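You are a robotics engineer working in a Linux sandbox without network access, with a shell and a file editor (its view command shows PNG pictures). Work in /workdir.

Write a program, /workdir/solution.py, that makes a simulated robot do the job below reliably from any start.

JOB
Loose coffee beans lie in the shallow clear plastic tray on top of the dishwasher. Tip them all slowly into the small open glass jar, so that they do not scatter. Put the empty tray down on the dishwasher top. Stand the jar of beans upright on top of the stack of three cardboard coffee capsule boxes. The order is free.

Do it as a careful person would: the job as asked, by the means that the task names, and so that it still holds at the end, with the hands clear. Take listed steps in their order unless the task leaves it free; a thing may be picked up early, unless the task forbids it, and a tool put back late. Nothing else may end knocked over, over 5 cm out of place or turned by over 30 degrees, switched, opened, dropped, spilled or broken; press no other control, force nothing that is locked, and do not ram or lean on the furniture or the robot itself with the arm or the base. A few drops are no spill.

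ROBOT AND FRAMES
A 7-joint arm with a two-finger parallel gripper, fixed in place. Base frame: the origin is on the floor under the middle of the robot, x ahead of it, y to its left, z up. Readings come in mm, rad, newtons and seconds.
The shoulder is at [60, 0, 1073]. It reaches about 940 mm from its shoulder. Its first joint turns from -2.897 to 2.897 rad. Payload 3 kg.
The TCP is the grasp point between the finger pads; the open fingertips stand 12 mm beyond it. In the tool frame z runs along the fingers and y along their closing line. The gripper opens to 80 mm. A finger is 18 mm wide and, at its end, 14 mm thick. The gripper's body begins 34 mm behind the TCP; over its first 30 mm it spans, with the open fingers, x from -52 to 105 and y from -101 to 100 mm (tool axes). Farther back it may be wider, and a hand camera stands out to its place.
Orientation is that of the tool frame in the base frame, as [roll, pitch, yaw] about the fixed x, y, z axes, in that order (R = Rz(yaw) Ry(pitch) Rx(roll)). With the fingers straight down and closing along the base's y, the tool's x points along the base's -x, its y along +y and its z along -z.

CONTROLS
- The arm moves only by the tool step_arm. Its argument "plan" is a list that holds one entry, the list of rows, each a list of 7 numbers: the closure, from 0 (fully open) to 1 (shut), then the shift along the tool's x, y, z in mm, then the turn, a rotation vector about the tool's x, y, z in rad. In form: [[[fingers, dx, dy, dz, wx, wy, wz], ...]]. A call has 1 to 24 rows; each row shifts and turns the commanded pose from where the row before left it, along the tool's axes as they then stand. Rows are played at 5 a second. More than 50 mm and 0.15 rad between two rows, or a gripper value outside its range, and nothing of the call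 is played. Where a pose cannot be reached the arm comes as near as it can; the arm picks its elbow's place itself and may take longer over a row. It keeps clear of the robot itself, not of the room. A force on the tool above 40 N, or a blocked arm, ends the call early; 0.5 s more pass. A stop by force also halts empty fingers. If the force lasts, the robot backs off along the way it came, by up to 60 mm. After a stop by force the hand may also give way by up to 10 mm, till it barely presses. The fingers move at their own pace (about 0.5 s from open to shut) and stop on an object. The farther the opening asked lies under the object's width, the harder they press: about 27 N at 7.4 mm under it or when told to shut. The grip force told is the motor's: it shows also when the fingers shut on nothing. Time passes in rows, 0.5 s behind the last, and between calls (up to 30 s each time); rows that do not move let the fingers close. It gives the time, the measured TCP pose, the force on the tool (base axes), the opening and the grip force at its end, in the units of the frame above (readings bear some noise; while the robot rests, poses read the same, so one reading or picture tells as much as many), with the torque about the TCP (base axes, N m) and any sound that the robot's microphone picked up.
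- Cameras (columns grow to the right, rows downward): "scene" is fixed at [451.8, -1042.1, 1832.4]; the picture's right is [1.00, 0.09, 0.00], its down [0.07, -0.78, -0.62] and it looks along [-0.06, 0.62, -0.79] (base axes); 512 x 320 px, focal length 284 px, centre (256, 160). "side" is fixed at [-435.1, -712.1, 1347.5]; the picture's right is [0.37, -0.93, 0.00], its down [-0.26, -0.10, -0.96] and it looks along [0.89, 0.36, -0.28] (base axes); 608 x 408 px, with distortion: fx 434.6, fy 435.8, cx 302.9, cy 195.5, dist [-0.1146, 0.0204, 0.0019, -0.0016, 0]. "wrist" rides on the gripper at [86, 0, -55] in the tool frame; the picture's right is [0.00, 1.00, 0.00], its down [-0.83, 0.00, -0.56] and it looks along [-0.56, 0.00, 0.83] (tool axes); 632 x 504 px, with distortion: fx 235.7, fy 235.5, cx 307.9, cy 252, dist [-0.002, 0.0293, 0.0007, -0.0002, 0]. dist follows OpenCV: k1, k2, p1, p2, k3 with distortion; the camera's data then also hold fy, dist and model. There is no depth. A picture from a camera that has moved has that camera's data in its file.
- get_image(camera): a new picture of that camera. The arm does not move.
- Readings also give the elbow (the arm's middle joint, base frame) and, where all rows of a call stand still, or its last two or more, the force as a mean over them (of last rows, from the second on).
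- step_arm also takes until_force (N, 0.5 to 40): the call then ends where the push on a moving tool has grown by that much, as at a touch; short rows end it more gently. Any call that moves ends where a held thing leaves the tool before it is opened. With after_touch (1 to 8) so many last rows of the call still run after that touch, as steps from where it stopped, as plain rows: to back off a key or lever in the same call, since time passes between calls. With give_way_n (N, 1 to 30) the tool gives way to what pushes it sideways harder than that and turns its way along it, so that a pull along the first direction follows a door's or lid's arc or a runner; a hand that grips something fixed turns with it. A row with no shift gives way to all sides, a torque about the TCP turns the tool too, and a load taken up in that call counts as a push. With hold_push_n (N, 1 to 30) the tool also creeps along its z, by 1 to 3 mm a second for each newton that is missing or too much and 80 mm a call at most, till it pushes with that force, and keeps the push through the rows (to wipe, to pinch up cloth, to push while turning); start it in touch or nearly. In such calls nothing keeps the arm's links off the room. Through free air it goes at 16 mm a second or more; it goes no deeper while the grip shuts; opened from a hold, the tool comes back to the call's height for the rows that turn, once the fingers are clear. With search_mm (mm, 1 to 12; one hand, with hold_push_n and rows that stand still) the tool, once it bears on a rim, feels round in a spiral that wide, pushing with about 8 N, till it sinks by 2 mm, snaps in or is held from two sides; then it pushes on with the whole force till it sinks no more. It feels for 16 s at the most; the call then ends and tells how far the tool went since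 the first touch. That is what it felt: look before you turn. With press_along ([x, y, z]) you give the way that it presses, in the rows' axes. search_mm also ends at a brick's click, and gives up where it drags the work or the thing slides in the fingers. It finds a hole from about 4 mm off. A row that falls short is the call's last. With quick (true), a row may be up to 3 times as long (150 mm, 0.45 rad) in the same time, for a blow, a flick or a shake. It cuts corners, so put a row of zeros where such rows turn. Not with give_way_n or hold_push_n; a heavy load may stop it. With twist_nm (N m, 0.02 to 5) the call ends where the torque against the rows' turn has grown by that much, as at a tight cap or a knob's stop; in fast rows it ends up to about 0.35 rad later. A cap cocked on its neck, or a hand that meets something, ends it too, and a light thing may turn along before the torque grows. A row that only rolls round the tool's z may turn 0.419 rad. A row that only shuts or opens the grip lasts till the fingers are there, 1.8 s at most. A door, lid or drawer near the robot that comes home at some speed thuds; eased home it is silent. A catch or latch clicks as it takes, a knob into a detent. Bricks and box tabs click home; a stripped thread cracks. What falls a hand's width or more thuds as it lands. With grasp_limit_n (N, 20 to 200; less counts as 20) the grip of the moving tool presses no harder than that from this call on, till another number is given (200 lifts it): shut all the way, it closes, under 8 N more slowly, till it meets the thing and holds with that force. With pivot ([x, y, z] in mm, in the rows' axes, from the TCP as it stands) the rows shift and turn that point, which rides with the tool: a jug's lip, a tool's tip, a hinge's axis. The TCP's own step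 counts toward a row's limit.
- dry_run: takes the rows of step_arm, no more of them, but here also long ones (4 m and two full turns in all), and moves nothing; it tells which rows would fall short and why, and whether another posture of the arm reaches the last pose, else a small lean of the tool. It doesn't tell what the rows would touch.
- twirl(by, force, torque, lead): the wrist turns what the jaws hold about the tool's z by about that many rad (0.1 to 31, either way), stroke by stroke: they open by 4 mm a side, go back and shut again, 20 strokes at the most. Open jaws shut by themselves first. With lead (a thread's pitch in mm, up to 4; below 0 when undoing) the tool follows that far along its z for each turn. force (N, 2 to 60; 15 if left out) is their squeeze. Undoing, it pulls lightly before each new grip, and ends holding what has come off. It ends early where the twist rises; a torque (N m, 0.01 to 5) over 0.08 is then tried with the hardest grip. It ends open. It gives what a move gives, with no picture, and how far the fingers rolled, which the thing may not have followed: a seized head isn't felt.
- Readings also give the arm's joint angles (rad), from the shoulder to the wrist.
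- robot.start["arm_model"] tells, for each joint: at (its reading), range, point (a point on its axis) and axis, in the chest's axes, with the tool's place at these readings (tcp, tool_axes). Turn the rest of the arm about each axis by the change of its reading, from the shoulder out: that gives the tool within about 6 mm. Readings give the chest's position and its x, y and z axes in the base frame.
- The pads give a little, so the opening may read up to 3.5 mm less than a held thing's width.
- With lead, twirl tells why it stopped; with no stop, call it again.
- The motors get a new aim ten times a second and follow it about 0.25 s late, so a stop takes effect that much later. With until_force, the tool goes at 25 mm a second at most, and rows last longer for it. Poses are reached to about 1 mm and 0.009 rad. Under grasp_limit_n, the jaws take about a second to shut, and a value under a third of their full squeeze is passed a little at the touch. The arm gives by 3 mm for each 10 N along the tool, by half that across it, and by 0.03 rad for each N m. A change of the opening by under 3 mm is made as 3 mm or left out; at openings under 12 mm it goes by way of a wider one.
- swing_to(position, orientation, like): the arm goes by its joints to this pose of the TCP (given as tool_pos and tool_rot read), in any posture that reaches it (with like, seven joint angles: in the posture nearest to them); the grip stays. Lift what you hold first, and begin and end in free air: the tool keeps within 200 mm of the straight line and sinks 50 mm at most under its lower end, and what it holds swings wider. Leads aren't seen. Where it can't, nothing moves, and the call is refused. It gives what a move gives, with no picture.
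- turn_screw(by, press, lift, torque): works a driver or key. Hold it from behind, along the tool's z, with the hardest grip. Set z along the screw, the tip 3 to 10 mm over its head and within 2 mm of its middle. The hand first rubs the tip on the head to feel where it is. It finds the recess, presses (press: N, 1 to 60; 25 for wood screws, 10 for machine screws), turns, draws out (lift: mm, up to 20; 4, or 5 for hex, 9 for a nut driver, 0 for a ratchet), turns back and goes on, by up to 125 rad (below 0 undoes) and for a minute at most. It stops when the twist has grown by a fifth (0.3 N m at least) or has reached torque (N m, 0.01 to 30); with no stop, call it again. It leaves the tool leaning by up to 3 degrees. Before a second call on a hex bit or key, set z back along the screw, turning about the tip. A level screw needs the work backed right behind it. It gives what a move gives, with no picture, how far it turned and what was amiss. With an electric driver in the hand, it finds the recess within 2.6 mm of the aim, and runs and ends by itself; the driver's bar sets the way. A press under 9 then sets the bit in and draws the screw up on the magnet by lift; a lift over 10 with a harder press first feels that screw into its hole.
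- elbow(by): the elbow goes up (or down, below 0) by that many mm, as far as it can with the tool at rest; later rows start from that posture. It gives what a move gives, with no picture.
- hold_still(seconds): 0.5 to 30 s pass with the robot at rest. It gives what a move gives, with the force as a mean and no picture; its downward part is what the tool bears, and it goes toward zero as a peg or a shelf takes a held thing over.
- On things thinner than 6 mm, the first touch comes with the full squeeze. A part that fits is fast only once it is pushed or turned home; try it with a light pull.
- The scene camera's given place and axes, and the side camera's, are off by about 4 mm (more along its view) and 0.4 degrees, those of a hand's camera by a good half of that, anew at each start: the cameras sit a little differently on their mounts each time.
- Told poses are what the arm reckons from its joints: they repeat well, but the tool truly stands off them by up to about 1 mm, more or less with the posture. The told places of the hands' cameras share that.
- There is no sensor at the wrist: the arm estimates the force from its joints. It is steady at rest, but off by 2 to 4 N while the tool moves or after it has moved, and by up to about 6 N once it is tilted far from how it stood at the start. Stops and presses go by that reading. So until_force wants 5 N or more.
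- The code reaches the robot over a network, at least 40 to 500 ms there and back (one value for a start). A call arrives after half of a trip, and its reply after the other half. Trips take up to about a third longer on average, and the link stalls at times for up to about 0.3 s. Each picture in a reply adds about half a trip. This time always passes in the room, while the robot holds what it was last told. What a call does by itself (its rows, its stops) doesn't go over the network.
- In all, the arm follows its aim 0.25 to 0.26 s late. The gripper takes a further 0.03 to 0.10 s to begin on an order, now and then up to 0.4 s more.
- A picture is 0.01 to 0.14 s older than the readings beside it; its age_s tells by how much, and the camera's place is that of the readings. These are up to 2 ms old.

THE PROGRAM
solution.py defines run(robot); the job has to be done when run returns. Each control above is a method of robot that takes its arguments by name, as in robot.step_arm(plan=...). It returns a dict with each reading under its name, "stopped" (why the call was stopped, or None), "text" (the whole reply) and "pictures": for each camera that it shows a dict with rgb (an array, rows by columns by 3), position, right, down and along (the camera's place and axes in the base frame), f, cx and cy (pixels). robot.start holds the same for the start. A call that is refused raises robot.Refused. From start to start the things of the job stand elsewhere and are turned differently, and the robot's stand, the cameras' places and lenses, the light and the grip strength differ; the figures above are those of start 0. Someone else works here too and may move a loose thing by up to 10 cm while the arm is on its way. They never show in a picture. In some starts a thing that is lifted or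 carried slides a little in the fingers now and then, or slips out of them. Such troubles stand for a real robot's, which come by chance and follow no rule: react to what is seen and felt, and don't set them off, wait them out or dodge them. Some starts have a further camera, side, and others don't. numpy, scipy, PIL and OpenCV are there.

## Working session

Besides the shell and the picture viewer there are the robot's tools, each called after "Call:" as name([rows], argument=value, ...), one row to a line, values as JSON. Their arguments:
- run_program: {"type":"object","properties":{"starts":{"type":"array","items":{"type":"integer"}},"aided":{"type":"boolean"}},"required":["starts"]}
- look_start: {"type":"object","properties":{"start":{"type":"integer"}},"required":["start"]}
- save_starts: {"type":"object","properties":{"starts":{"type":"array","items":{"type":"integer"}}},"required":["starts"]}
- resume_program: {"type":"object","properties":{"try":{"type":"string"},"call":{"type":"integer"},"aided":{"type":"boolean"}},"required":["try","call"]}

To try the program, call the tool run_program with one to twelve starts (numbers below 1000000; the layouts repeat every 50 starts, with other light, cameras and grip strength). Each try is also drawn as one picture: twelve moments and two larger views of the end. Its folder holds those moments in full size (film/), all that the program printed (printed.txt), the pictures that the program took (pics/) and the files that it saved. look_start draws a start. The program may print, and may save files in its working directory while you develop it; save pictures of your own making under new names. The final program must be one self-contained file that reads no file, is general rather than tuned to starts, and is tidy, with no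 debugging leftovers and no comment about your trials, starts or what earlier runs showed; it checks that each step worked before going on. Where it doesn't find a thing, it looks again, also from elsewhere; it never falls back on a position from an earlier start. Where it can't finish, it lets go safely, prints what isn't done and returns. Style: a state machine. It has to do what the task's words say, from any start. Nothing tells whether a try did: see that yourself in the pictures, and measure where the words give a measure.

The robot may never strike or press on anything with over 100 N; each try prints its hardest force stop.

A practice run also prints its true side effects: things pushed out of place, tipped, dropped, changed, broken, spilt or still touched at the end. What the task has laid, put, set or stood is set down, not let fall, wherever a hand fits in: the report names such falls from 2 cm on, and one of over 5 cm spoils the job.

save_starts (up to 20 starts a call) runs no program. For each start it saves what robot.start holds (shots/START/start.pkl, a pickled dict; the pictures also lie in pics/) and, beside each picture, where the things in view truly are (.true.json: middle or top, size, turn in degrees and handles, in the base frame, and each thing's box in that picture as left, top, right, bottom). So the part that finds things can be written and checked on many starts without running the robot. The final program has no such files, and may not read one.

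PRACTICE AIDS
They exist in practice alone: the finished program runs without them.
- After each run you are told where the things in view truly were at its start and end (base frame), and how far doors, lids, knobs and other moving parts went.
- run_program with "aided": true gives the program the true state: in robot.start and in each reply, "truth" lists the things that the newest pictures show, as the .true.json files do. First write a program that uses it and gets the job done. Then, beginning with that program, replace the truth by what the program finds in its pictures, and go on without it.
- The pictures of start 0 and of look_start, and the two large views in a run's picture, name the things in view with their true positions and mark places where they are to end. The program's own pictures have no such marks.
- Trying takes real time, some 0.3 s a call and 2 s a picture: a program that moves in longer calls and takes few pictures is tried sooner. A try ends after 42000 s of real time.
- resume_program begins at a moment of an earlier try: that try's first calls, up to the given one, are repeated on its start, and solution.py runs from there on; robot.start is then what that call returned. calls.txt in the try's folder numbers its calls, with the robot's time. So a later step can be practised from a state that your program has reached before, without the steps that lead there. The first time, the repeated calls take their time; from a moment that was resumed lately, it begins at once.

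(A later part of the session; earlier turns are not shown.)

Call:
run_program(starts=[0,2,13,3,17,25,32,40], aided=true)

```text
start 0: the program ran to its end; ended at 40 s after 21 calls; force stops 0; side effects: none; picture: runs/010_start0/film.png
truly, at the start (base frame, mm): food box middle [335.0, -673.0, 880.0], turned 91.0 degrees; yoghurt jar middle [266.0, -340.0, 885.0], turned -112.0 degrees; dishwasher top top [335.0, -540.0, 850.0], turned -90.0 degrees; sealed box of medium roast capsules middle [738.0, -317.0, 1072.0], turned -90.0 degrees
truly, at the end (base frame, mm): food box middle [335.0, -673.0, 880.0], turned 91.0 degrees; yoghurt jar middle [314.0, -317.0, 885.0], turned -112.0 degrees; dishwasher top top [335.0, -540.0, 850.0], turned -90.0 degrees; sealed box of medium roast capsules middle [738.0, -317.0, 1072.0], turned -90.0 degrees; dishwasher programme dial middle [206.0, -318.0, 790.0], turned to 0.0 degrees (shut 0.0, open 120.0); dishwasher power button middle [212.0, -268.0, 792.0], slid to -0.0 (shut 0.0, open 3.0); dishwasher start button middle [212.0, -368.0, 792.0], slid to -0.0 (shut 0.0, open 3.0); capsule lid middle [550.0, -542.0, 1099.0], turned to -0.0 degrees (shut 0.0, open 85.0); coffee machine middle [619.0, -551.0, 973.0], turned -97.0 degrees; kettle switch middle [502.0, -657.0, 888.0], turned to 0.0 degrees (shut 0.0, open 14.0); sealed box of mild roast capsules middle [738.0, -319.0, 983.0], turned -89.0 degrees; sealed box of dark roast capsules middle [738.0, -317.0, 894.0], turned -89.0 degrees
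truly, parts that move: capsule lid turns from 0 (shut) to 85 (open) degrees: -0 at the start, -0 to -0 on the way, -0 at the end; coffee machine power button slides from 0 (shut) to 3 (open) mm: -0 at the start, -0 to -0 on the way, -0 at the end; coffee machine espresso button slides from 0 (shut) to 3 (open) mm: -0 at the start, -0 to -0 on the way, -0 at the end; coffee machine lungo button slides from 0 (shut) to 3 (open) mm: -0 at the start, -0 to -0 on the way, -0 at the end; kettle lid turns from 0 (shut) to 82 (open) degrees: -0 at the start, -0 to -0 on the way, -0 at the end; kettle switch turns from 0 (shut) to 14 (open) degrees: 0 at the start, 0 to 0 on the way, 0 at the end; dishwasher start button slides from 0 (shut) to 3 (open) mm: -0 at the start, -0 to -0 on the way, -0 at the end; dishwasher programme dial turns from 0 (shut) to 120 (open) degrees: 0 at the start, 0 to 0 on the way, 0 at the end
!! moved yoghurt jar [266.0, -340.0, 885.0] [314.0, -316.0, 885.0] -112.0 -112.0 call 8 step_arm hoverjar tcp [321.2, -373.6, 1016.5] [263.6, -340.6, 960.3] 18.2
held 59.7 59.7 [-0. -0. 35.] 0
   stop: lift 19 stopped in row 9: the force on the tool changed by as much as was asked; the commanded pose now lies on the row's line, as far along as the tool got

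start 2: the program ran to its end; ended at 28 s after 18 calls; force stops 0; side effects: none; picture: runs/010_start2/film.png
truly, at the start (base frame, mm): food box middle [298.0, -683.0, 880.0], turned -153.0 degrees; yoghurt jar middle [440.0, -346.0, 885.0], turned -120.0 degrees; dishwasher top top [335.0, -540.0, 850.0], turned -90.0 degrees; sealed box of medium roast capsules middle [738.0, -317.0, 1072.0], turned -90.0 degrees; tap spout middle [702.0, 225.0, 1122.0], turned to 0.0 degrees (shut 0.0, open 60.0)
truly, at the end (base frame, mm): food box middle [298.0, -683.0, 880.0], turned -153.0 degrees; yoghurt jar middle [441.0, -347.0, 885.0], turned -123.0 degrees; dishwasher top top [335.0, -540.0, 850.0], turned -90.0 degrees; sealed box of medium roast capsules middle [738.0, -317.0, 1072.0], turned -90.0 degrees; capsule lid middle [550.0, -542.0, 1099.0], turned to -0.0 degrees (shut 0.0, open 85.0); coffee machine middle [619.0, -551.0, 973.0], turned -97.0 degrees; dishwasher start button middle [212.0, -368.0, 792.0], slid to -0.0 (shut 0.0, open 3.0); dishwasher programme dial middle [206.0, -318.0, 790.0], turned to 0.0 degrees (shut 0.0, open 120.0); dishwasher power button middle [212.0, -268.0, 792.0], slid to -0.0 (shut 0.0, open 3.0); sealed box of mild roast capsules middle [738.0, -319.0, 983.0], turned -89.0 degrees; sealed box of dark roast capsules middle [738.0, -317.0, 894.0], turned -89.0 degrees; kettle switch middle [502.0, -657.0, 888.0], turned to 0.0 degrees (shut 0.0, open 14.0); coffee machine cord middle [794.0, -366.0, 913.0]; coffee machine water tank middle [734.0, -566.0, 977.0], turned -90.0 degrees; water tank lid middle [734.0, -566.0, 1093.0], turned -90.0 degrees; dishwasher cord middle [839.0, -382.0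, 944.0]
truly, parts that move: tap spout turns from 0 (shut) to 60 (open) degrees: 0 at the start, 0 to 0 on the way, 0 at the end; capsule lid turns from 0 (shut) to 85 (open) degrees: -0 at the start, -0 to -0 on the way, -0 at the end; coffee machine espresso button slides from 0 (shut) to 3 (open) mm: -0 at the start, -0 to -0 on the way, -0 at the end; coffee machine power button slides from 0 (shut) to 3 (open) mm: -0 at the start, -0 to -0 on the way, -0 at the end; coffee machine lungo button slides from 0 (shut) to 3 (open) mm: -0 at the start, -0 to -0 on the way, -0 at the end; kettle lid turns from 0 (shut) to 82 (open) degrees: -0 at the start, -0 to -0 on the way, -0 at the end; kettle switch turns from 0 (shut) to 14 (open) degrees: 0 at the start, 0 to 0 on the way, 0 at the end; dishwasher start button slides from 0 (shut) to 3 (open) mm: -0 at the start, -0 to -0 on the way, -0 at the end
held 58.9 54.2 [1. 1. 3.] 1
   stop: lift 16 stopped in row 4: the force on the tool changed by as much as was asked; the commanded pose now lies on the row's line, as far along as the tool got

start 13: the program ran to its end; ended at 27 s after 18 calls; force stops 0; side effects: none; picture: runs/010_start13/film.png
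truly, at the start (base frame, mm): food box middle [217.0, -491.0, 880.0], turned 111.0 degrees; yoghurt jar middle [211.0, -262.0, 885.0], turned -27.0 degrees; dishwasher top top [285.0, -490.0, 850.0], turned -90.0 degrees; sealed box of medium roast capsules middle [688.0, -267.0, 1072.0], turned -90.0 degrees; capsule lid middle [500.0, -492.0, 1099.0], turned to -0.0 degrees (shut 0.0, open 85.0)
truly, at the end (base frame, mm): food box middle [217.0, -491.0, 880.0], turned 111.0 degrees; yoghurt jar middle [210.0, -260.0, 885.0], turned -34.0 degrees; dishwasher top top [285.0, -490.0, 850.0], turned -90.0 degrees; sealed box of medium roast capsules middle [688.0, -267.0, 1072.0], turned -90.0 degrees; dishwasher programme dial middle [156.0, -268.0, 790.0], turned to 0.0 degrees (shut 0.0, open 120.0); capsule lid middle [500.0, -492.0, 1099.0], turned to -0.0 degrees (shut 0.0, open 85.0); kettle switch middle [452.0, -607.0, 888.0], turned to 0.0 degrees (shut 0.0, open 14.0); coffee machine middle [569.0, -501.0, 973.0], turned -97.0 degrees
truly, parts that move: capsule lid turns from 0 (shut) to 85 (open) degrees: -0 at the start, -0 to -0 on the way, -0 at the end; coffee machine espresso button slides from 0 (shut) to 3 (open) mm: -0 at the start, -0 to -0 on the way, -0 at the end; coffee machine power button slides from 0 (shut) to 3 (open) mm: -0 at the start, -0 to -0 on the way, -0 at the end; coffee machine lungo button slides from 0 (shut) to 3 (open) mm: -0 at the start, -0 to -0 on the way, -0 at the end; kettle lid turns from 0 (shut) to 82 (open) degrees: -0 at the start, -0 to -0 on the way, -0 at the end; kettle switch turns from 0 (shut) to 14 (open) degrees: 0 at the start, 0 to 0 on the way, 0 at the end; dishwasher programme dial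 turns from 0 (shut) to 120 (open) degrees: 0 at the start, 0 to 0 on the way, 0 at the end
held 59.4 59.1 [ 1.  0. 35.] 0
   stop: lift 16 stopped in row 9: the force on the tool changed by as much as was asked; the commanded pose now lies on the row's line, as far along as the tool got

start 3: the program ran to its end; ended at 37 s after 19 calls; force stops 0; side effects: none; picture: runs/010_start3/film.png
truly, at the start (base frame, mm): food box middle [334.0, -673.0, 880.0], turned -164.0 degrees; yoghurt jar middle [426.0, -409.0, 885.0], turned -6.0 degrees; dishwasher top top [385.0, -590.0, 850.0], turned -90.0 degrees; sealed box of medium roast capsules middle [788.0, -367.0, 1072.0], turned -90.0 degrees; capsule lid middle [600.0, -592.0, 1099.0], turned to -0.0 degrees (shut 0.0, open 85.0)
truly, at the end (base frame, mm): food box middle [334.0, -673.0, 880.0], turned -164.0 degrees; yoghurt jar middle [425.0, -410.0, 885.0], turned -5.0 degrees; dishwasher top top [385.0, -590.0, 850.0], turned -90.0 degrees; sealed box of medium roast capsules middle [788.0, -367.0, 1072.0], turned -90.0 degrees; dishwasher start button middle [263.0, -418.0, 792.0], slid to -0.0 (shut 0.0, open 3.0); dishwasher programme dial middle [256.0, -368.0, 790.0], turned to 0.0 degrees (shut 0.0, open 120.0); dishwasher power button middle [263.0, -318.0, 792.0], slid to -0.0 (shut 0.0, open 3.0); capsule lid middle [600.0, -592.0, 1099.0], turned to -0.0 degrees (shut 0.0, open 85.0); coffee machine middle [669.0, -601.0, 973.0], turned -97.0 degrees; kettle switch middle [552.0, -707.0, 888.0], turned to 0.0 degrees (shut 0.0, open 14.0); coffee machine power button middle [715.0, -575.0, 1098.0], slid to -0.0 (shut 0.0, open 3.0); sealed box of mild roast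 capsules middle [788.0, -369.0, 983.0], turned -89.0 degrees; sealed box of dark roast capsules middle [788.0, -367.0, 894.0], turned -89.0 degrees; coffee machine espresso button middle [711.0, -606.0, 1098.0], slid to -0.0 (shut 0.0, open 3.0); coffee machine lungo button middle [707.0, -637.0, 1098.0], slid to -0.0 (shut 0.0, open 3.0); glass kettle middle [601.0, -761.0, 973.0], turned 132.0 degrees
truly, parts that move: capsule lid turns from 0 (shut) to 85 (open) degrees: -0 at the start, -0 to -0 on the way, -0 at the end; coffee machine power button slides from 0 (shut) to 3 (open) mm: -0 at the start, -0 to -0 on the way, -0 at the end; coffee machine espresso button slides from 0 (shut) to 3 (open) mm: -0 at the start, -0 to -0 on the way, -0 at the end; coffee machine lungo button slides from 0 (shut) to 3 (open) mm: -0 at the start, -0 to -0 on the way, -0 at the end; kettle lid turns from 0 (shut) to 82 (open) degrees: -0 at the start, -0 to -0 on the way, -0 at the end; kettle switch turns from 0 (shut) to 14 (open) degrees: 0 at the start, 0 to 0 on the way, 0 at the end; dishwasher start button slides from 0 (shut) to 3 (open) mm: -0 at the start, -0 to -0 on the way, -0 at the end; dishwasher programme dial turns from 0 (shut) to 120 (open) degrees: 0 at the start, 0 to 0 on the way, 0 at the end
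held 59.8 59.8 [-1.  0. 34.] 0
   stop: lift 17 stopped in row 9: the force on the tool changed by as much as was asked; the commanded pose now lies on the row's line, as far along as the tool got

start 17: the program ran to its end; ended at 40 s after 23 calls; force stops 0; side effects: none; picture: runs/010_start17/film.png
truly, at the start (base frame, mm): food box middle [333.0, -679.0, 880.0], turned -94.0 degrees; yoghurt jar middle [360.0, -441.0, 885.0], turned 0.0 degrees; dishwasher top top [335.0, -490.0, 850.0], turned -90.0 degrees; sealed box of medium roast capsules middle [738.0, -267.0, 1072.0], turned -90.0 degrees
truly, at the end (base frame, mm): food box middle [333.0, -679.0, 880.0], turned -94.0 degrees; yoghurt jar middle [306.0, -373.0, 885.0], turned 0.0 degrees; dishwasher top top [335.0, -490.0, 850.0], turned -90.0 degrees; sealed box of medium roast capsules middle [738.0, -267.0, 1072.0], turned -90.0 degrees; dishwasher start button middle [212.0, -318.0, 792.0], slid to -0.0 (shut 0.0, open 3.0); dishwasher programme dial middle [206.0, -268.0, 790.0], turned to 0.0 degrees (shut 0.0, open 120.0); capsule lid middle [550.0, -492.0, 1099.0], turned to -0.0 degrees (shut 0.0, open 85.0); kettle switch middle [502.0, -607.0, 888.0], turned to 0.0 degrees (shut 0.0, open 14.0); coffee machine middle [619.0, -501.0, 973.0], turned -97.0 degrees; coffee machine power button middle [665.0, -476.0, 1098.0], slid to -0.0 (shut 0.0, open 3.0); glass kettle middle [551.0, -661.0, 973.0], turned 132.0 degrees; coffee machine espresso button middle [661.0, -506.0, 1098.0], slid to -0.0 (shut 0.0, open 3.0); coffee machine lungo button middle [657.0, -537.0, 1098.0], slid to -0.0 (shut 0.0, open 3.0); kettle lid middle [572.0, -686.0, 1074.0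], turned to -0.0 degrees (shut 0.0, open 82.0); kettle base middle [575.0, -688.0, 861.0], turned 132.0 degrees; sealed box of mild roast capsules middle [738.0, -269.0, 983.0], turned -89.0 degrees
truly, parts that move: capsule lid turns from 0 (shut) to 85 (open) degrees: -0 at the start, -0 to -0 on the way, -0 at the end; coffee machine espresso button slides from 0 (shut) to 3 (open) mm: -0 at the start, -0 to -0 on the way, -0 at the end; coffee machine power button slides from 0 (shut) to 3 (open) mm: -0 at the start, -0 to -0 on the way, -0 at the end; coffee machine lungo button slides from 0 (shut) to 3 (open) mm: -0 at the start, -0 to -0 on the way, -0 at the end; kettle lid turns from 0 (shut) to 82 (open) degrees: -0 at the start, -0 to -0 on the way, -0 at the end; kettle switch turns from 0 (shut) to 14 (open) degrees: 0 at the start, 0 to 0 on the way, 0 at the end; dishwasher start button slides from 0 (shut) to 3 (open) mm: -0 at the start, -0 to -0 on the way, -0 at the end; dishwasher programme dial turns from 0 (shut) to 120 (open) degrees: 0 at the start, 0 to 0 on the way, 0 at the end
!! moved yoghurt jar [360.0, -441.0, 885.0] [326.0, -399.0, 885.0] 0.0 0.0 call 8 step_arm hoverjar tcp [359.2, -421.2, 1101.5] [358.7, -442.4, 960.5] 16.8
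!! moved yoghurt jar [326.0, -399.0, 885.0] [311.0, -379.0, 885.0] 0.0 0.0 call 9 get_image hoverjar tcp [358.7, -442.4, 960.5] None None
!! moved yoghurt jar [311.0, -379.0, 885.0] [306.0, -373.0, 885.0] 0.0 0.0 call 10 step_arm hoverjar tcp [358.7, -442.4, 960.5] [309.4, -378.2, 960.0] 20.2
held 57.0 57.0 [ 0. -0. 35.] 0
   stop: lift 21 stopped in row 9: the force on the tool changed by as much as was asked; the commanded pose now lies on the row's line, as far along as the tool got

start 25: the program ran to its end; ended at 36 s after 19 calls; force stops 0; side effects: none; picture: runs/010_start25/film.png
truly, at the start (base frame, mm): food box middle [277.0, -775.0, 880.0], turned -102.0 degrees; yoghurt jar middle [309.0, -495.0, 885.0], turned -12.0 degrees; dishwasher top top [285.0, -540.0, 850.0], turned -90.0 degrees; sealed box of medium roast capsules middle [688.0, -317.0, 1072.0], turned -90.0 degrees
truly, at the end (base frame, mm): food box middle [277.0, -775.0, 880.0], turned -102.0 degrees; yoghurt jar middle [310.0, -495.0, 885.0], turned -12.0 degrees; dishwasher top top [285.0, -540.0, 850.0], turned -90.0 degrees; sealed box of medium roast capsules middle [688.0, -317.0, 1072.0], turned -90.0 degrees; kettle switch middle [452.0, -657.0, 888.0], turned to 0.0 degrees (shut 0.0, open 14.0); capsule lid middle [500.0, -542.0, 1099.0], turned to -0.0 degrees (shut 0.0, open 85.0); dishwasher start button middle [163.0, -368.0, 792.0], slid to -0.0 (shut 0.0, open 3.0); coffee machine middle [569.0, -551.0, 973.0], turned -97.0 degrees; dishwasher programme dial middle [156.0, -318.0, 790.0], turned to 0.0 degrees (shut 0.0, open 120.0); glass kettle middle [501.0, -711.0, 973.0], turned 132.0 degrees; dishwasher power button middle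 [163.0, -268.0, 792.0], slid to -0.0 (shut 0.0, open 3.0); kettle lid middle [523.0, -736.0, 1074.0], turned to -0.0 degrees (shut 0.0, open 82.0); kettle base middle [525.0, -738.0, 861.0], turned 132.0 degrees; coffee machine water tank middle [684.0, -565.0, 977.0], turned -90.0 degrees; water tank lid middle [684.0, -565.0, 1093.0], turned -90.0 degrees; sealed box of mild roast capsules middle [688.0, -319.0, 983.0], turned -89.0 degrees
truly, parts that move: capsule lid turns from 0 (shut) to 85 (open) degrees: -0 at the start, -0 to -0 on the way, -0 at the end; coffee machine espresso button slides from 0 (shut) to 3 (open) mm: -0 at the start, -0 to -0 on the way, -0 at the end; coffee machine power button slides from 0 (shut) to 3 (open) mm: -0 at the start, -0 to -0 on the way, -0 at the end; coffee machine lungo button slides from 0 (shut) to 3 (open) mm: -0 at the start, -0 to -0 on the way, -0 at the end; kettle lid turns from 0 (shut) to 82 (open) degrees: -0 at the start, -0 to -0 on the way, -0 at the end; kettle switch turns from 0 (shut) to 14 (open) degrees: 0 at the start, 0 to 0 on the way, 0 at the end; dishwasher start button slides from 0 (shut) to 3 (open) mm: -0 at the start, -0 to -0 on the way, -0 at the end; dishwasher programme dial turns from 0 (shut) to 120 (open) degrees: 0 at the start, 0 to 0 on the way, 0 at the end
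held 59.8 59.8 [ 1. -0. 36.] 0
   stop: lift 17 stopped in row 9: the force on the tool changed by as much as was asked; the commanded pose now lies on the row's line, as far along as the tool got

start 32: the program ran to its end; ended at 35 s after 20 calls; force stops 0; side effects: none; picture: runs/010_start32/film.png
truly, at the start (base frame, mm): food box middle [746.0, 323.0, 880.0], turned -161.0 degrees; yoghurt jar middle [344.0, 384.0, 885.0], turned 123.0 degrees; dishwasher top top [540.0, 335.0, 850.0], turned 0.0 degrees; sealed box of medium roast capsules middle [317.0, 738.0, 1072.0], turned 0.0 degrees
truly, at the end (base frame, mm): food box middle [746.0, 323.0, 880.0], turned -161.0 degrees; yoghurt jar middle [344.0, 384.0, 885.0], turned 123.0 degrees; dishwasher top top [540.0, 335.0, 850.0], turned 0.0 degrees; sealed box of medium roast capsules middle [317.0, 738.0, 1072.0], turned 0.0 degrees; dishwasher programme dial middle [318.0, 206.0, 790.0], turned to 0.0 degrees (shut 0.0, open 120.0); capsule lid middle [542.0, 550.0, 1099.0], turned to -0.0 degrees (shut 0.0, open 85.0); coffee machine middle [551.0, 619.0, 973.0], turned -7.0 degrees; kettle switch middle [657.0, 502.0, 888.0], turned to 0.0 degrees (shut 0.0, open 14.0); sealed box of mild roast capsules middle [319.0, 738.0, 983.0], turned 1.0 degrees; sealed box of dark roast capsules middle [317.0, 738.0, 894.0], turned 1.0 degrees; coffee machine water tank middle [565.0, 734.0, 977.0], turned 0.0 degrees; glass kettle middle [711.0, 551.0, 973.0], turned -138.0 degrees; water tank lid middle [565.0, 734.0, 1093.0], turned 0.0 degrees
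truly, parts that move: capsule lid turns from 0 (shut) to 85 (open) degrees: -0 at the start, -0 to -0 on the way, -0 at the end; kettle lid turns from 0 (shut) to 82 (open) degrees: -0 at the start, -0 to -0 on the way, -0 at the end; kettle switch turns from 0 (shut) to 14 (open) degrees: 0 at the start, 0 to 0 on the way, 0 at the end; coffee machine lungo button slides from 0 (shut) to 3 (open) mm: -0 at the start, -0 to -0 on the way, -0 at the end; coffee machine espresso button slides from 0 (shut) to 3 (open) mm: -0 at the start, -0 to -0 on the way, -0 at the end; coffee machine power button slides from 0 (shut) to 3 (open) mm: -0 at the start, -0 to -0 on the way, -0 at the end; dishwasher programme dial turns from 0 (shut) to 120 (open) degrees: 0 at the start, 0 to 0 on the way, 0 at the end
held 59.9 59.9 [-1. -0. 35.] 0
   stop: lift 18 stopped in row 9: the force on the tool changed by as much as was asked; the commanded pose now lies on the row's line, as far along as the tool got

start 40: the program ran to its end; ended at 39 s after 19 calls; force stops 0; side effects: none; picture: runs/010_start40/film.png
truly, at the start (base frame, mm): food box middle [331.0, -520.0, 880.0], turned 110.0 degrees; yoghurt jar middle [444.0, -324.0, 885.0], turned 106.0 degrees; dishwasher top top [385.0, -490.0, 850.0], turned -90.0 degrees; sealed box of medium roast capsules middle [788.0, -267.0, 1072.0], turned -90.0 degrees
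truly, at the end (base frame, mm): food box middle [331.0, -520.0, 880.0], turned 110.0 degrees; yoghurt jar middle [445.0, -324.0, 885.0], turned 106.0 degrees; dishwasher top top [385.0, -490.0, 850.0], turned -90.0 degrees; sealed box of medium roast capsules middle [788.0, -267.0, 1072.0], turned -90.0 degrees; dishwasher programme dial middle [256.0, -268.0, 790.0], turned to 0.0 degrees (shut 0.0, open 120.0); capsule lid middle [600.0, -492.0, 1099.0], turned to -0.0 degrees (shut 0.0, open 85.0); coffee machine middle [669.0, -501.0, 973.0], turned -97.0 degrees; kettle switch middle [552.0, -607.0, 888.0], turned to 0.0 degrees (shut 0.0, open 14.0); sealed box of mild roast capsules middle [788.0, -269.0, 983.0], turned -89.0 degrees; sealed box of dark roast capsules middle [788.0, -267.0, 894.0], turned -89.0 degrees; coffee machine lungo button middle [707.0, -537.0, 1098.0], slid to -0.0 (shut 0.0, open 3.0); coffee machine water tank middle [784.0, -515.0, 977.0], turned -90.0 degrees; glass kettle middle [601.0, -661.0, 973.0], turned 132.0 degrees; coffee machine cord middle [844.0, -315.0, 913.0]; water tank lid middle [784.0, -515.0, 1093.0], turned -90.0 degrees; kettle lid middle [623.0, -686.0, 1074.0], turned to -0.0 degrees (shut 0.0, open 82.0)
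truly, parts that move: capsule lid turns from 0 (shut) to 85 (open) degrees: -0 at the start, -0 to -0 on the way, -0 at the end; coffee machine espresso button slides from 0 (shut) to 3 (open) mm: -0 at the start, -0 to -0 on the way, -0 at the end; coffee machine power button slides from 0 (shut) to 3 (open) mm: -0 at the start, -0 to -0 on the way, -0 at the end; coffee machine lungo button slides from 0 (shut) to 3 (open) mm: -0 at the start, -0 to -0 on the way, -0 at the end; kettle lid turns from 0 (shut) to 82 (open) degrees: -0 at the start, -0 to -0 on the way, -0 at the end; kettle switch turns from 0 (shut) to 14 (open) degrees: 0 at the start, 0 to 0 on the way, 0 at the end; dishwasher programme dial turns from 0 (shut) to 120 (open) degrees: 0 at the start, 0 to 0 on the way, 0 at the end
held 59.8 59.8 [-0.  0. 34.] 1
   stop: lift 17 stopped in row 9: the force on the tool changed by as much as was asked; the commanded pose now lies on the row's line, as far along as the tool got
```

```bash
cd /workdir && ls && wc -l src/*.py *.py
```

```text
dev.py
dev_aided.py
dev_spy.py
exp1.py
exp2.py
exp_plan.py
exp_plan2.py
exp_plan3.py
exp_plan4.py
lib0.py
mont.py
pics
runs
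shots
solution.py
src
start0
summ.py
v
vis0.py
  113 src/a_head.py
  168 src/b_kin.py
   54 src/c_arm.py
  160 src/d_plan.py
    7 dev.py
  128 dev_aided.py
   45 dev_spy.py
   32 exp1.py
   27 exp2.py
   40 exp_plan.py
   36 exp_plan2.py
   30 exp_plan3.py
   27 exp_plan4.py
   43 lib0.py
   18 mont.py
  568 solution.py
   12 summ.py
   24 vis0.py
 1532 total
```

```bash
cd /workdir && cat src/a_head.py src/b_kin.py
```

```text
"""Tip the coffee beans from the tray into the jar, put the tray down, stand the jar on the box stack.

Lengths are in mm and angles in rad, in the base frame unless a name says otherwise.
A pose is a 4 x 4 matrix. The job itself is the state machine in class Job.
"""
import cv2
import numpy as np
from scipy import ndimage, optimize
from scipy.spatial.transform import Rotation

DEG = np.pi / 180
UP = np.array([0.0, 0.0, 1.0])

# The things of the job.
TOP_Z = 850.0                       # height of the dishwasher top
TOP_DEPTH, TOP_WIDTH = 620.0, 600.0
TRAY_H = 61.0
TRAY_RIM = (80.0, 44.5, 24.0)       # half length, half width, corner radius
TRAY_MOUTH = (75.0, 40.0, 19.0)
TRAY_FLOOR = (68.0, 33.0, 14.0)
TRAY_TAPER = 7 * DEG
JAR_H, JAR_R, JAR_MOUTH_R = 70.0, 30.0, 26.0
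BOX_DEPTH, BOX_WIDTH, STACK_H = 125.0, 94.0, 267.0

# The hand camera in the tool frame.
EYE = np.array([86.0, 0.0, -55.0])
GAZE = np.array([-0.562, 0.0, 0.827])


# ---------------------------------------------------------------- geometry

def turn(axis, angle):
    """Pose that turns about an axis through the origin."""
    if isinstance(axis, str):
        axis = np.eye(3)["xyz".index(axis)]
    pose = np.eye(4)
    pose[:3, :3] = cv2.Rodrigues(np.asarray(axis, float) * angle)[0]
    return pose


def shift(x, y=None, z=None):
    pose = np.eye(4)
    pose[:3, 3] = x if y is None else (x, y, z)
    return pose


def inverse(pose):
    return np.linalg.inv(pose)


def apply(pose, points):
    return np.asarray(points, float) @ pose[:3, :3].T + pose[:3, 3]


def flat(x, y, yaw=0.0, z=TOP_Z):
    """Pose of a thing that stands upright at x, y."""
    return shift(x, y, z) @ turn("z", yaw)


def heading(pose):
    return np.arctan2(pose[1, 0], pose[0, 0])


def wrap(angle):
    return (angle + np.pi) % (2 * np.pi) - np.pi


def hand(yaw, pitch=0.0, roll=0.0):
    """Tool turn with the camera side toward yaw and the fingers leaning that way by pitch."""
    return turn("z", yaw) @ turn("x", roll) @ turn("y", -pitch) @ np.diag([1.0, -1.0, -1.0, 1.0])


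def rotvec(pose):
    return Rotation.from_matrix(pose[..., :3, :3]).as_rotvec()


def apart(a, b):
    """Distance and angle between two poses."""
    return np.linalg.norm(a[:3, 3] - b[:3, 3]), np.linalg.norm(rotvec(inverse(a) @ b))


def between(a, b, step, swing):
    """Poses on the straight way from a (left out) to b, at most step mm and swing rad apart."""
    w = rotvec(inverse(a) @ b)
    d = b[:3, 3] - a[:3, 3]
    n = max(1, int(np.ceil(max(np.linalg.norm(d) / step, np.linalg.norm(w) / swing))))
    return [shift(d * k / n) @ a @ turn(w, k / n) for k in range(1, n + 1)]


def outline(shape, z, spacing=4.0):
    """Points and outward normals of a rounded rectangle (half length, half width, radius)."""
    a, b, r = shape
    points, normals = [], []
    for quarter, (sx, sy) in enumerate(((1, 1), (-1, 1), (-1, -1), (1, -1))):
        centre = np.array([sx * (a - r), sy * (b - r)])
        n = max(2, int(round(r * np.pi / 2 / spacing)))
        for t in (quarter + (np.arange(n) + 0.5) / n) * np.pi / 2:
            normals.append([np.cos(t), np.sin(t)])
            points.append(centre + r * np.array(normals[-1]))
        t = (quarter + 1) * np.pi / 2
        out, along = np.array([np.cos(t), np.sin(t)]), np.array([-np.sin(t), np.cos(t)])
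        length = 2 * ((a if quarter % 2 == 0 else b) - r)
        n = int(round(length / spacing))
        for k in range(n):
            normals.append(out)
            points.append(centre + r * out + along * length * (k + 0.5) / n)
    n = len(points)
    return np.c_[points, np.full(n, z)], np.c_[normals, np.zeros(n)]


def circle(radius, z, spacing=3.0):
    return outline((radius, radius, radius), z, spacing)


# ---------------------------------------------------------------- the arm's model and the room

class Kinematics:
    """Forward and inverse kinematics for many postures at once."""

    def __init__(self, start):
        model = start["arm_model"]
        chest = shift(start["chest position"])
        chest[:3, :3] = np.array(start["chest axes"]).T
        self.at = np.array(model["at"])
        self.low, self.high = np.array(model["range"]).T
        self.points = apply(chest, model["point"])
        self.axes = np.array(model["axis"]) @ chest[:3, :3].T
        self.axes /= np.linalg.norm(self.axes, axis=1, keepdims=True)
        self.tcp = apply(chest, model["tcp"])
        self.tool = Rotation.from_matrix(chest[:3, :3] @ np.array(model["tool_axes"]).T).as_matrix()
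        self.cross = np.array([np.cross(np.eye(3), axis) for axis in self.axes])
        self.shoulder = self.points[0]

    def forward(self, q):
        """Tool poses, joint places and joint axes of the postures q."""
        n = len(q)
        rot, move = np.tile(np.eye(3), (n, 1, 1)), np.zeros((n, 3))
        places, axes = np.empty((n, 7, 3)), np.empty((n, 7, 3))
        for j, k in enumerate(self.cross):
            places[:, j], axes[:, j] = rot @ self.points[j] + move, rot @ self.axes[j]
            angle = (q[:, j] - self.at[j])[:, None, None]
            rot = rot @ (np.eye(3) + np.sin(angle) * k + (1 - np.cos(angle)) * (k @ k))
            move = places[:, j] - rot @ self.points[j]
        poses = np.tile(np.eye(4), (n, 1, 1))
        poses[:, :3, :3], poses[:, :3, 3] = rot @ self.tool, rot @ self.tcp + move
        return poses, places, axes

    def solve(self, goals, q, rounds):
        """Postures near q that reach the goals; also how far each misses, and its joint places."""
        middle, half = (self.low + self.high) / 2, (self.high - self.low) / 2
        scale = 300.0
        for k in range(rounds + 1):
            poses, places, axes = self.forward(q)
            spin = goals[:, :3, :3] @ poses[:, :3, :3].transpose(0, 2, 1)
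            error = np.c_[(goals[:, :3, 3] - poses[:, :3, 3]) / scale, rotvec(spin)]
            miss = np.linalg.norm(error, axis=1)
            if k == rounds:
                return q, miss * scale, places
            error *= np.minimum(1, 0.5 / (miss + 1e-9))[:, None]
            lever = np.cross(axes, poses[:, None, :3, 3] - places) / scale
            jac_t = np.concatenate([lever, axes], axis=2)
            jac = jac_t.transpose(0, 2, 1)
            ease = -0.4 * ((q - middle) / half) ** 7
            ease[:, 2] -= 0.1 * q[:, 2]
            if k == rounds - 1:
                ease[:] = 0
            rest = error[..., None] - jac @ ease[..., None]
            q = q + ease + (jac_t @ np.linalg.solve(jac @ jac_t + 1e-3 * np.eye(6), rest))[..., 0]
            q = np.clip(q, self.low, self.high)

    def seed(self, goals):
        """An elbow-up posture that faces each goal, to start solving from."""
        wrist = goals[:, :3, 3] - 150 * goals[:, :3, 2] - self.shoulder
        q = np.tile([0.0, 0.0, 0.0, 1.9, 0.0, 1.2, 0.0], (len(goals), 1))
        q[:, 0] = np.arctan2(wrist[:, 1], wrist[:, 0])
        spin = self.forward(q)[0][:, :3, :3].transpose(0, 2, 1) @ goals[:, :3, :3]
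        roll = np.arctan2(spin[:, 1, 0] - spin[:, 0, 1], spin[:, 0, 0] + spin[:, 1, 1])
        middle = (self.low[6] + self.high[6]) / 2
        q[:, 6] = middle + wrap(roll - middle)
        return np.clip(q, self.low, self.high)

    def slack(self, q):
        """How far (rad) each posture is from a joint's stop or from a stretched elbow."""
        return np.minimum(np.minimum(q - self.low, self.high - q).min(axis=1), q[:, 3] - 0.55)


# Balls (x, y, z, radius) that cover the hand, its camera and the flange, in the tool frame.
HAND_BALLS = np.array(
    [[0, y, z, 30] for y in (-76, -38, 0, 38, 76) for z in (-62, -82)]
    + [[-30, y, -62, 25] for y in (-72, 72)]
    + [[90, 0, -62, 26], [60, 0, -92, 22], [0, 0, -130, 48], [0, 0, -180, 52], [0, 0, -235, 52]], float)
OPEN_FINGER_BALLS = np.array([[0, y, z, 15] for y in (-50, 50) for z in (0, -25)], float)
TRAY_BALLS = np.array([[x, y, z, 20] for x in (-62, -21, 21, 62) for y in (-27, 27) for z in (18, 45)], float)
JAR_BALLS = np.array([[0, 0, 25, 32], [0, 0, 45, 32]], float)

# Blocks (depth from, to, left from, to, height from, to) in the frame of the dishwasher top,
# whose origin is the middle of its front edge.
FURNITURE = np.array([
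    [0, 640, -300, 1500, -900, 0],        # dishwasher and sink counter
    [240, 580, -62, 62, 0, 258],          # coffee machine
    [275, 455, -285, -105, 0, 270],       # kettle
    [262, 345, -150, -70, 0, 250],        # its handle
    [603, 700, -1500, 1500, -900, 1500],  # wall with its picture and sockets
    [350, 600, 720, 810, 0, 300],         # tap
], float)
STACK_SPOT = np.array([523.0, 223.0, STACK_H])


def block_gap(balls, blocks):
    """Least gap between each set of balls (n, m, 4) and the blocks (pose, half size)."""
    gap = np.full(len(balls), np.inf)
    for pose, half in blocks:
        out = np.abs(apply(inverse(pose), balls[..., :3])) - half
        reach = np.linalg.norm(np.maximum(out, 0), axis=-1) + np.minimum(out.max(axis=-1), 0)
        gap = np.minimum(gap, (reach - balls[..., 3]).min(axis=1))
    return gap


def tray_block(tray):
    return tray @ shift(0, 0, TRAY_H / 2), np.array([TRAY_RIM[0], TRAY_RIM[1], TRAY_H / 2])


def jar_block(jar):
    return jar @ shift(0, 0, JAR_H / 2), np.array([JAR_R - 2, JAR_R - 2, JAR_H / 2])


def stack_block(stack):
    return stack @ shift(0, 0, -STACK_H / 2), np.array([BOX_DEPTH, BOX_WIDTH, STACK_H]) / 2


def carried(poses, balls):
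    """Balls that ride with each of the poses, in the base frame."""
    centres = balls[:, :3] @ poses[:, :3, :3].transpose(0, 2, 1) + poses[:, None, :3, 3]
    return np.concatenate([centres, np.tile(balls[:, 3:], (len(poses), 1, 1))], axis=2)


class Room:
    """Where the furniture stands, and how well the arm can move between it."""

    def __init__(self, kinematics, top):
        self.kin = kinematics
        self.top = top
        self.stack = top @ shift(STACK_SPOT)
        low, high = FURNITURE[:, 0::2], FURNITURE[:, 1::2]
        self.counter, *self.appliances = [(top @ shift((a + b) / 2), (b - a) / 2) for a, b in zip(low, high)]

    def spot(self, depth, left, yaw=0.0):
        return self.top @ shift(depth, left, 0) @ turn("z", yaw)

    def inside(self, poses):
        """How far within the front and side edges of the dishwasher top the poses lie."""
        local = apply(inverse(self.top), poses[..., :3, 3])
        return np.minimum(local[..., 0], TOP_WIDTH / 2 - np.abs(local[..., 1]))

    def ease(self, paths, q=None, things=(), balls=HAND_BALLS):
        """Follow tool paths (n, m, 4, 4) from the posture q, or from a fresh one.

        Gives each path's least margin (0: at a limit or in touch, 1: ample) and its postures.
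        """
        paths = np.asarray(paths)
        blocks = [self.counter, *self.appliances, stack_block(self.stack), *things]
        q = self.kin.seed(paths[:, 0]) if q is None else np.broadcast_to(q, (len(paths), 7))
        share = np.linspace(0, 1, 6)[None, :, None]
        margins, postures = [], []
        for k, poses in enumerate(paths.transpose(1, 0, 2, 3)):
            q, miss, places = self.kin.solve(poses, q, 6 if k else 25)
            forearm = places[:, None, 3] * (1 - share) + places[:, None, 4] * share
            forearm = np.concatenate([forearm, np.full((len(q), 6, 1), 68.0)], axis=2)
            hand_balls = carried(poses, balls)
            gap = block_gap(np.concatenate([hand_balls, forearm], axis=1), blocks)
            own = np.linalg.norm(hand_balls[..., :2] - self.kin.shoulder[:2], axis=2) - hand_balls[..., 3]
            margins += [self.kin.slack(q) / 0.25, gap / 25, (own.min(axis=1) - 120) / 40, 3 - miss]
            postures.append(q)
        return np.min(margins, axis=0), np.stack(postures, axis=1)

    def load_ease(self, paths, balls, things=()):
        """Least margin of a carried thing along its own paths (n, m, 4, 4)."""
        paths = np.asarray(paths)
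        gap = block_gap(carried(paths.reshape(-1, 4, 4), balls), [*self.appliances, *things])
        return gap.reshape(len(paths), -1).min(axis=1) / 15
```

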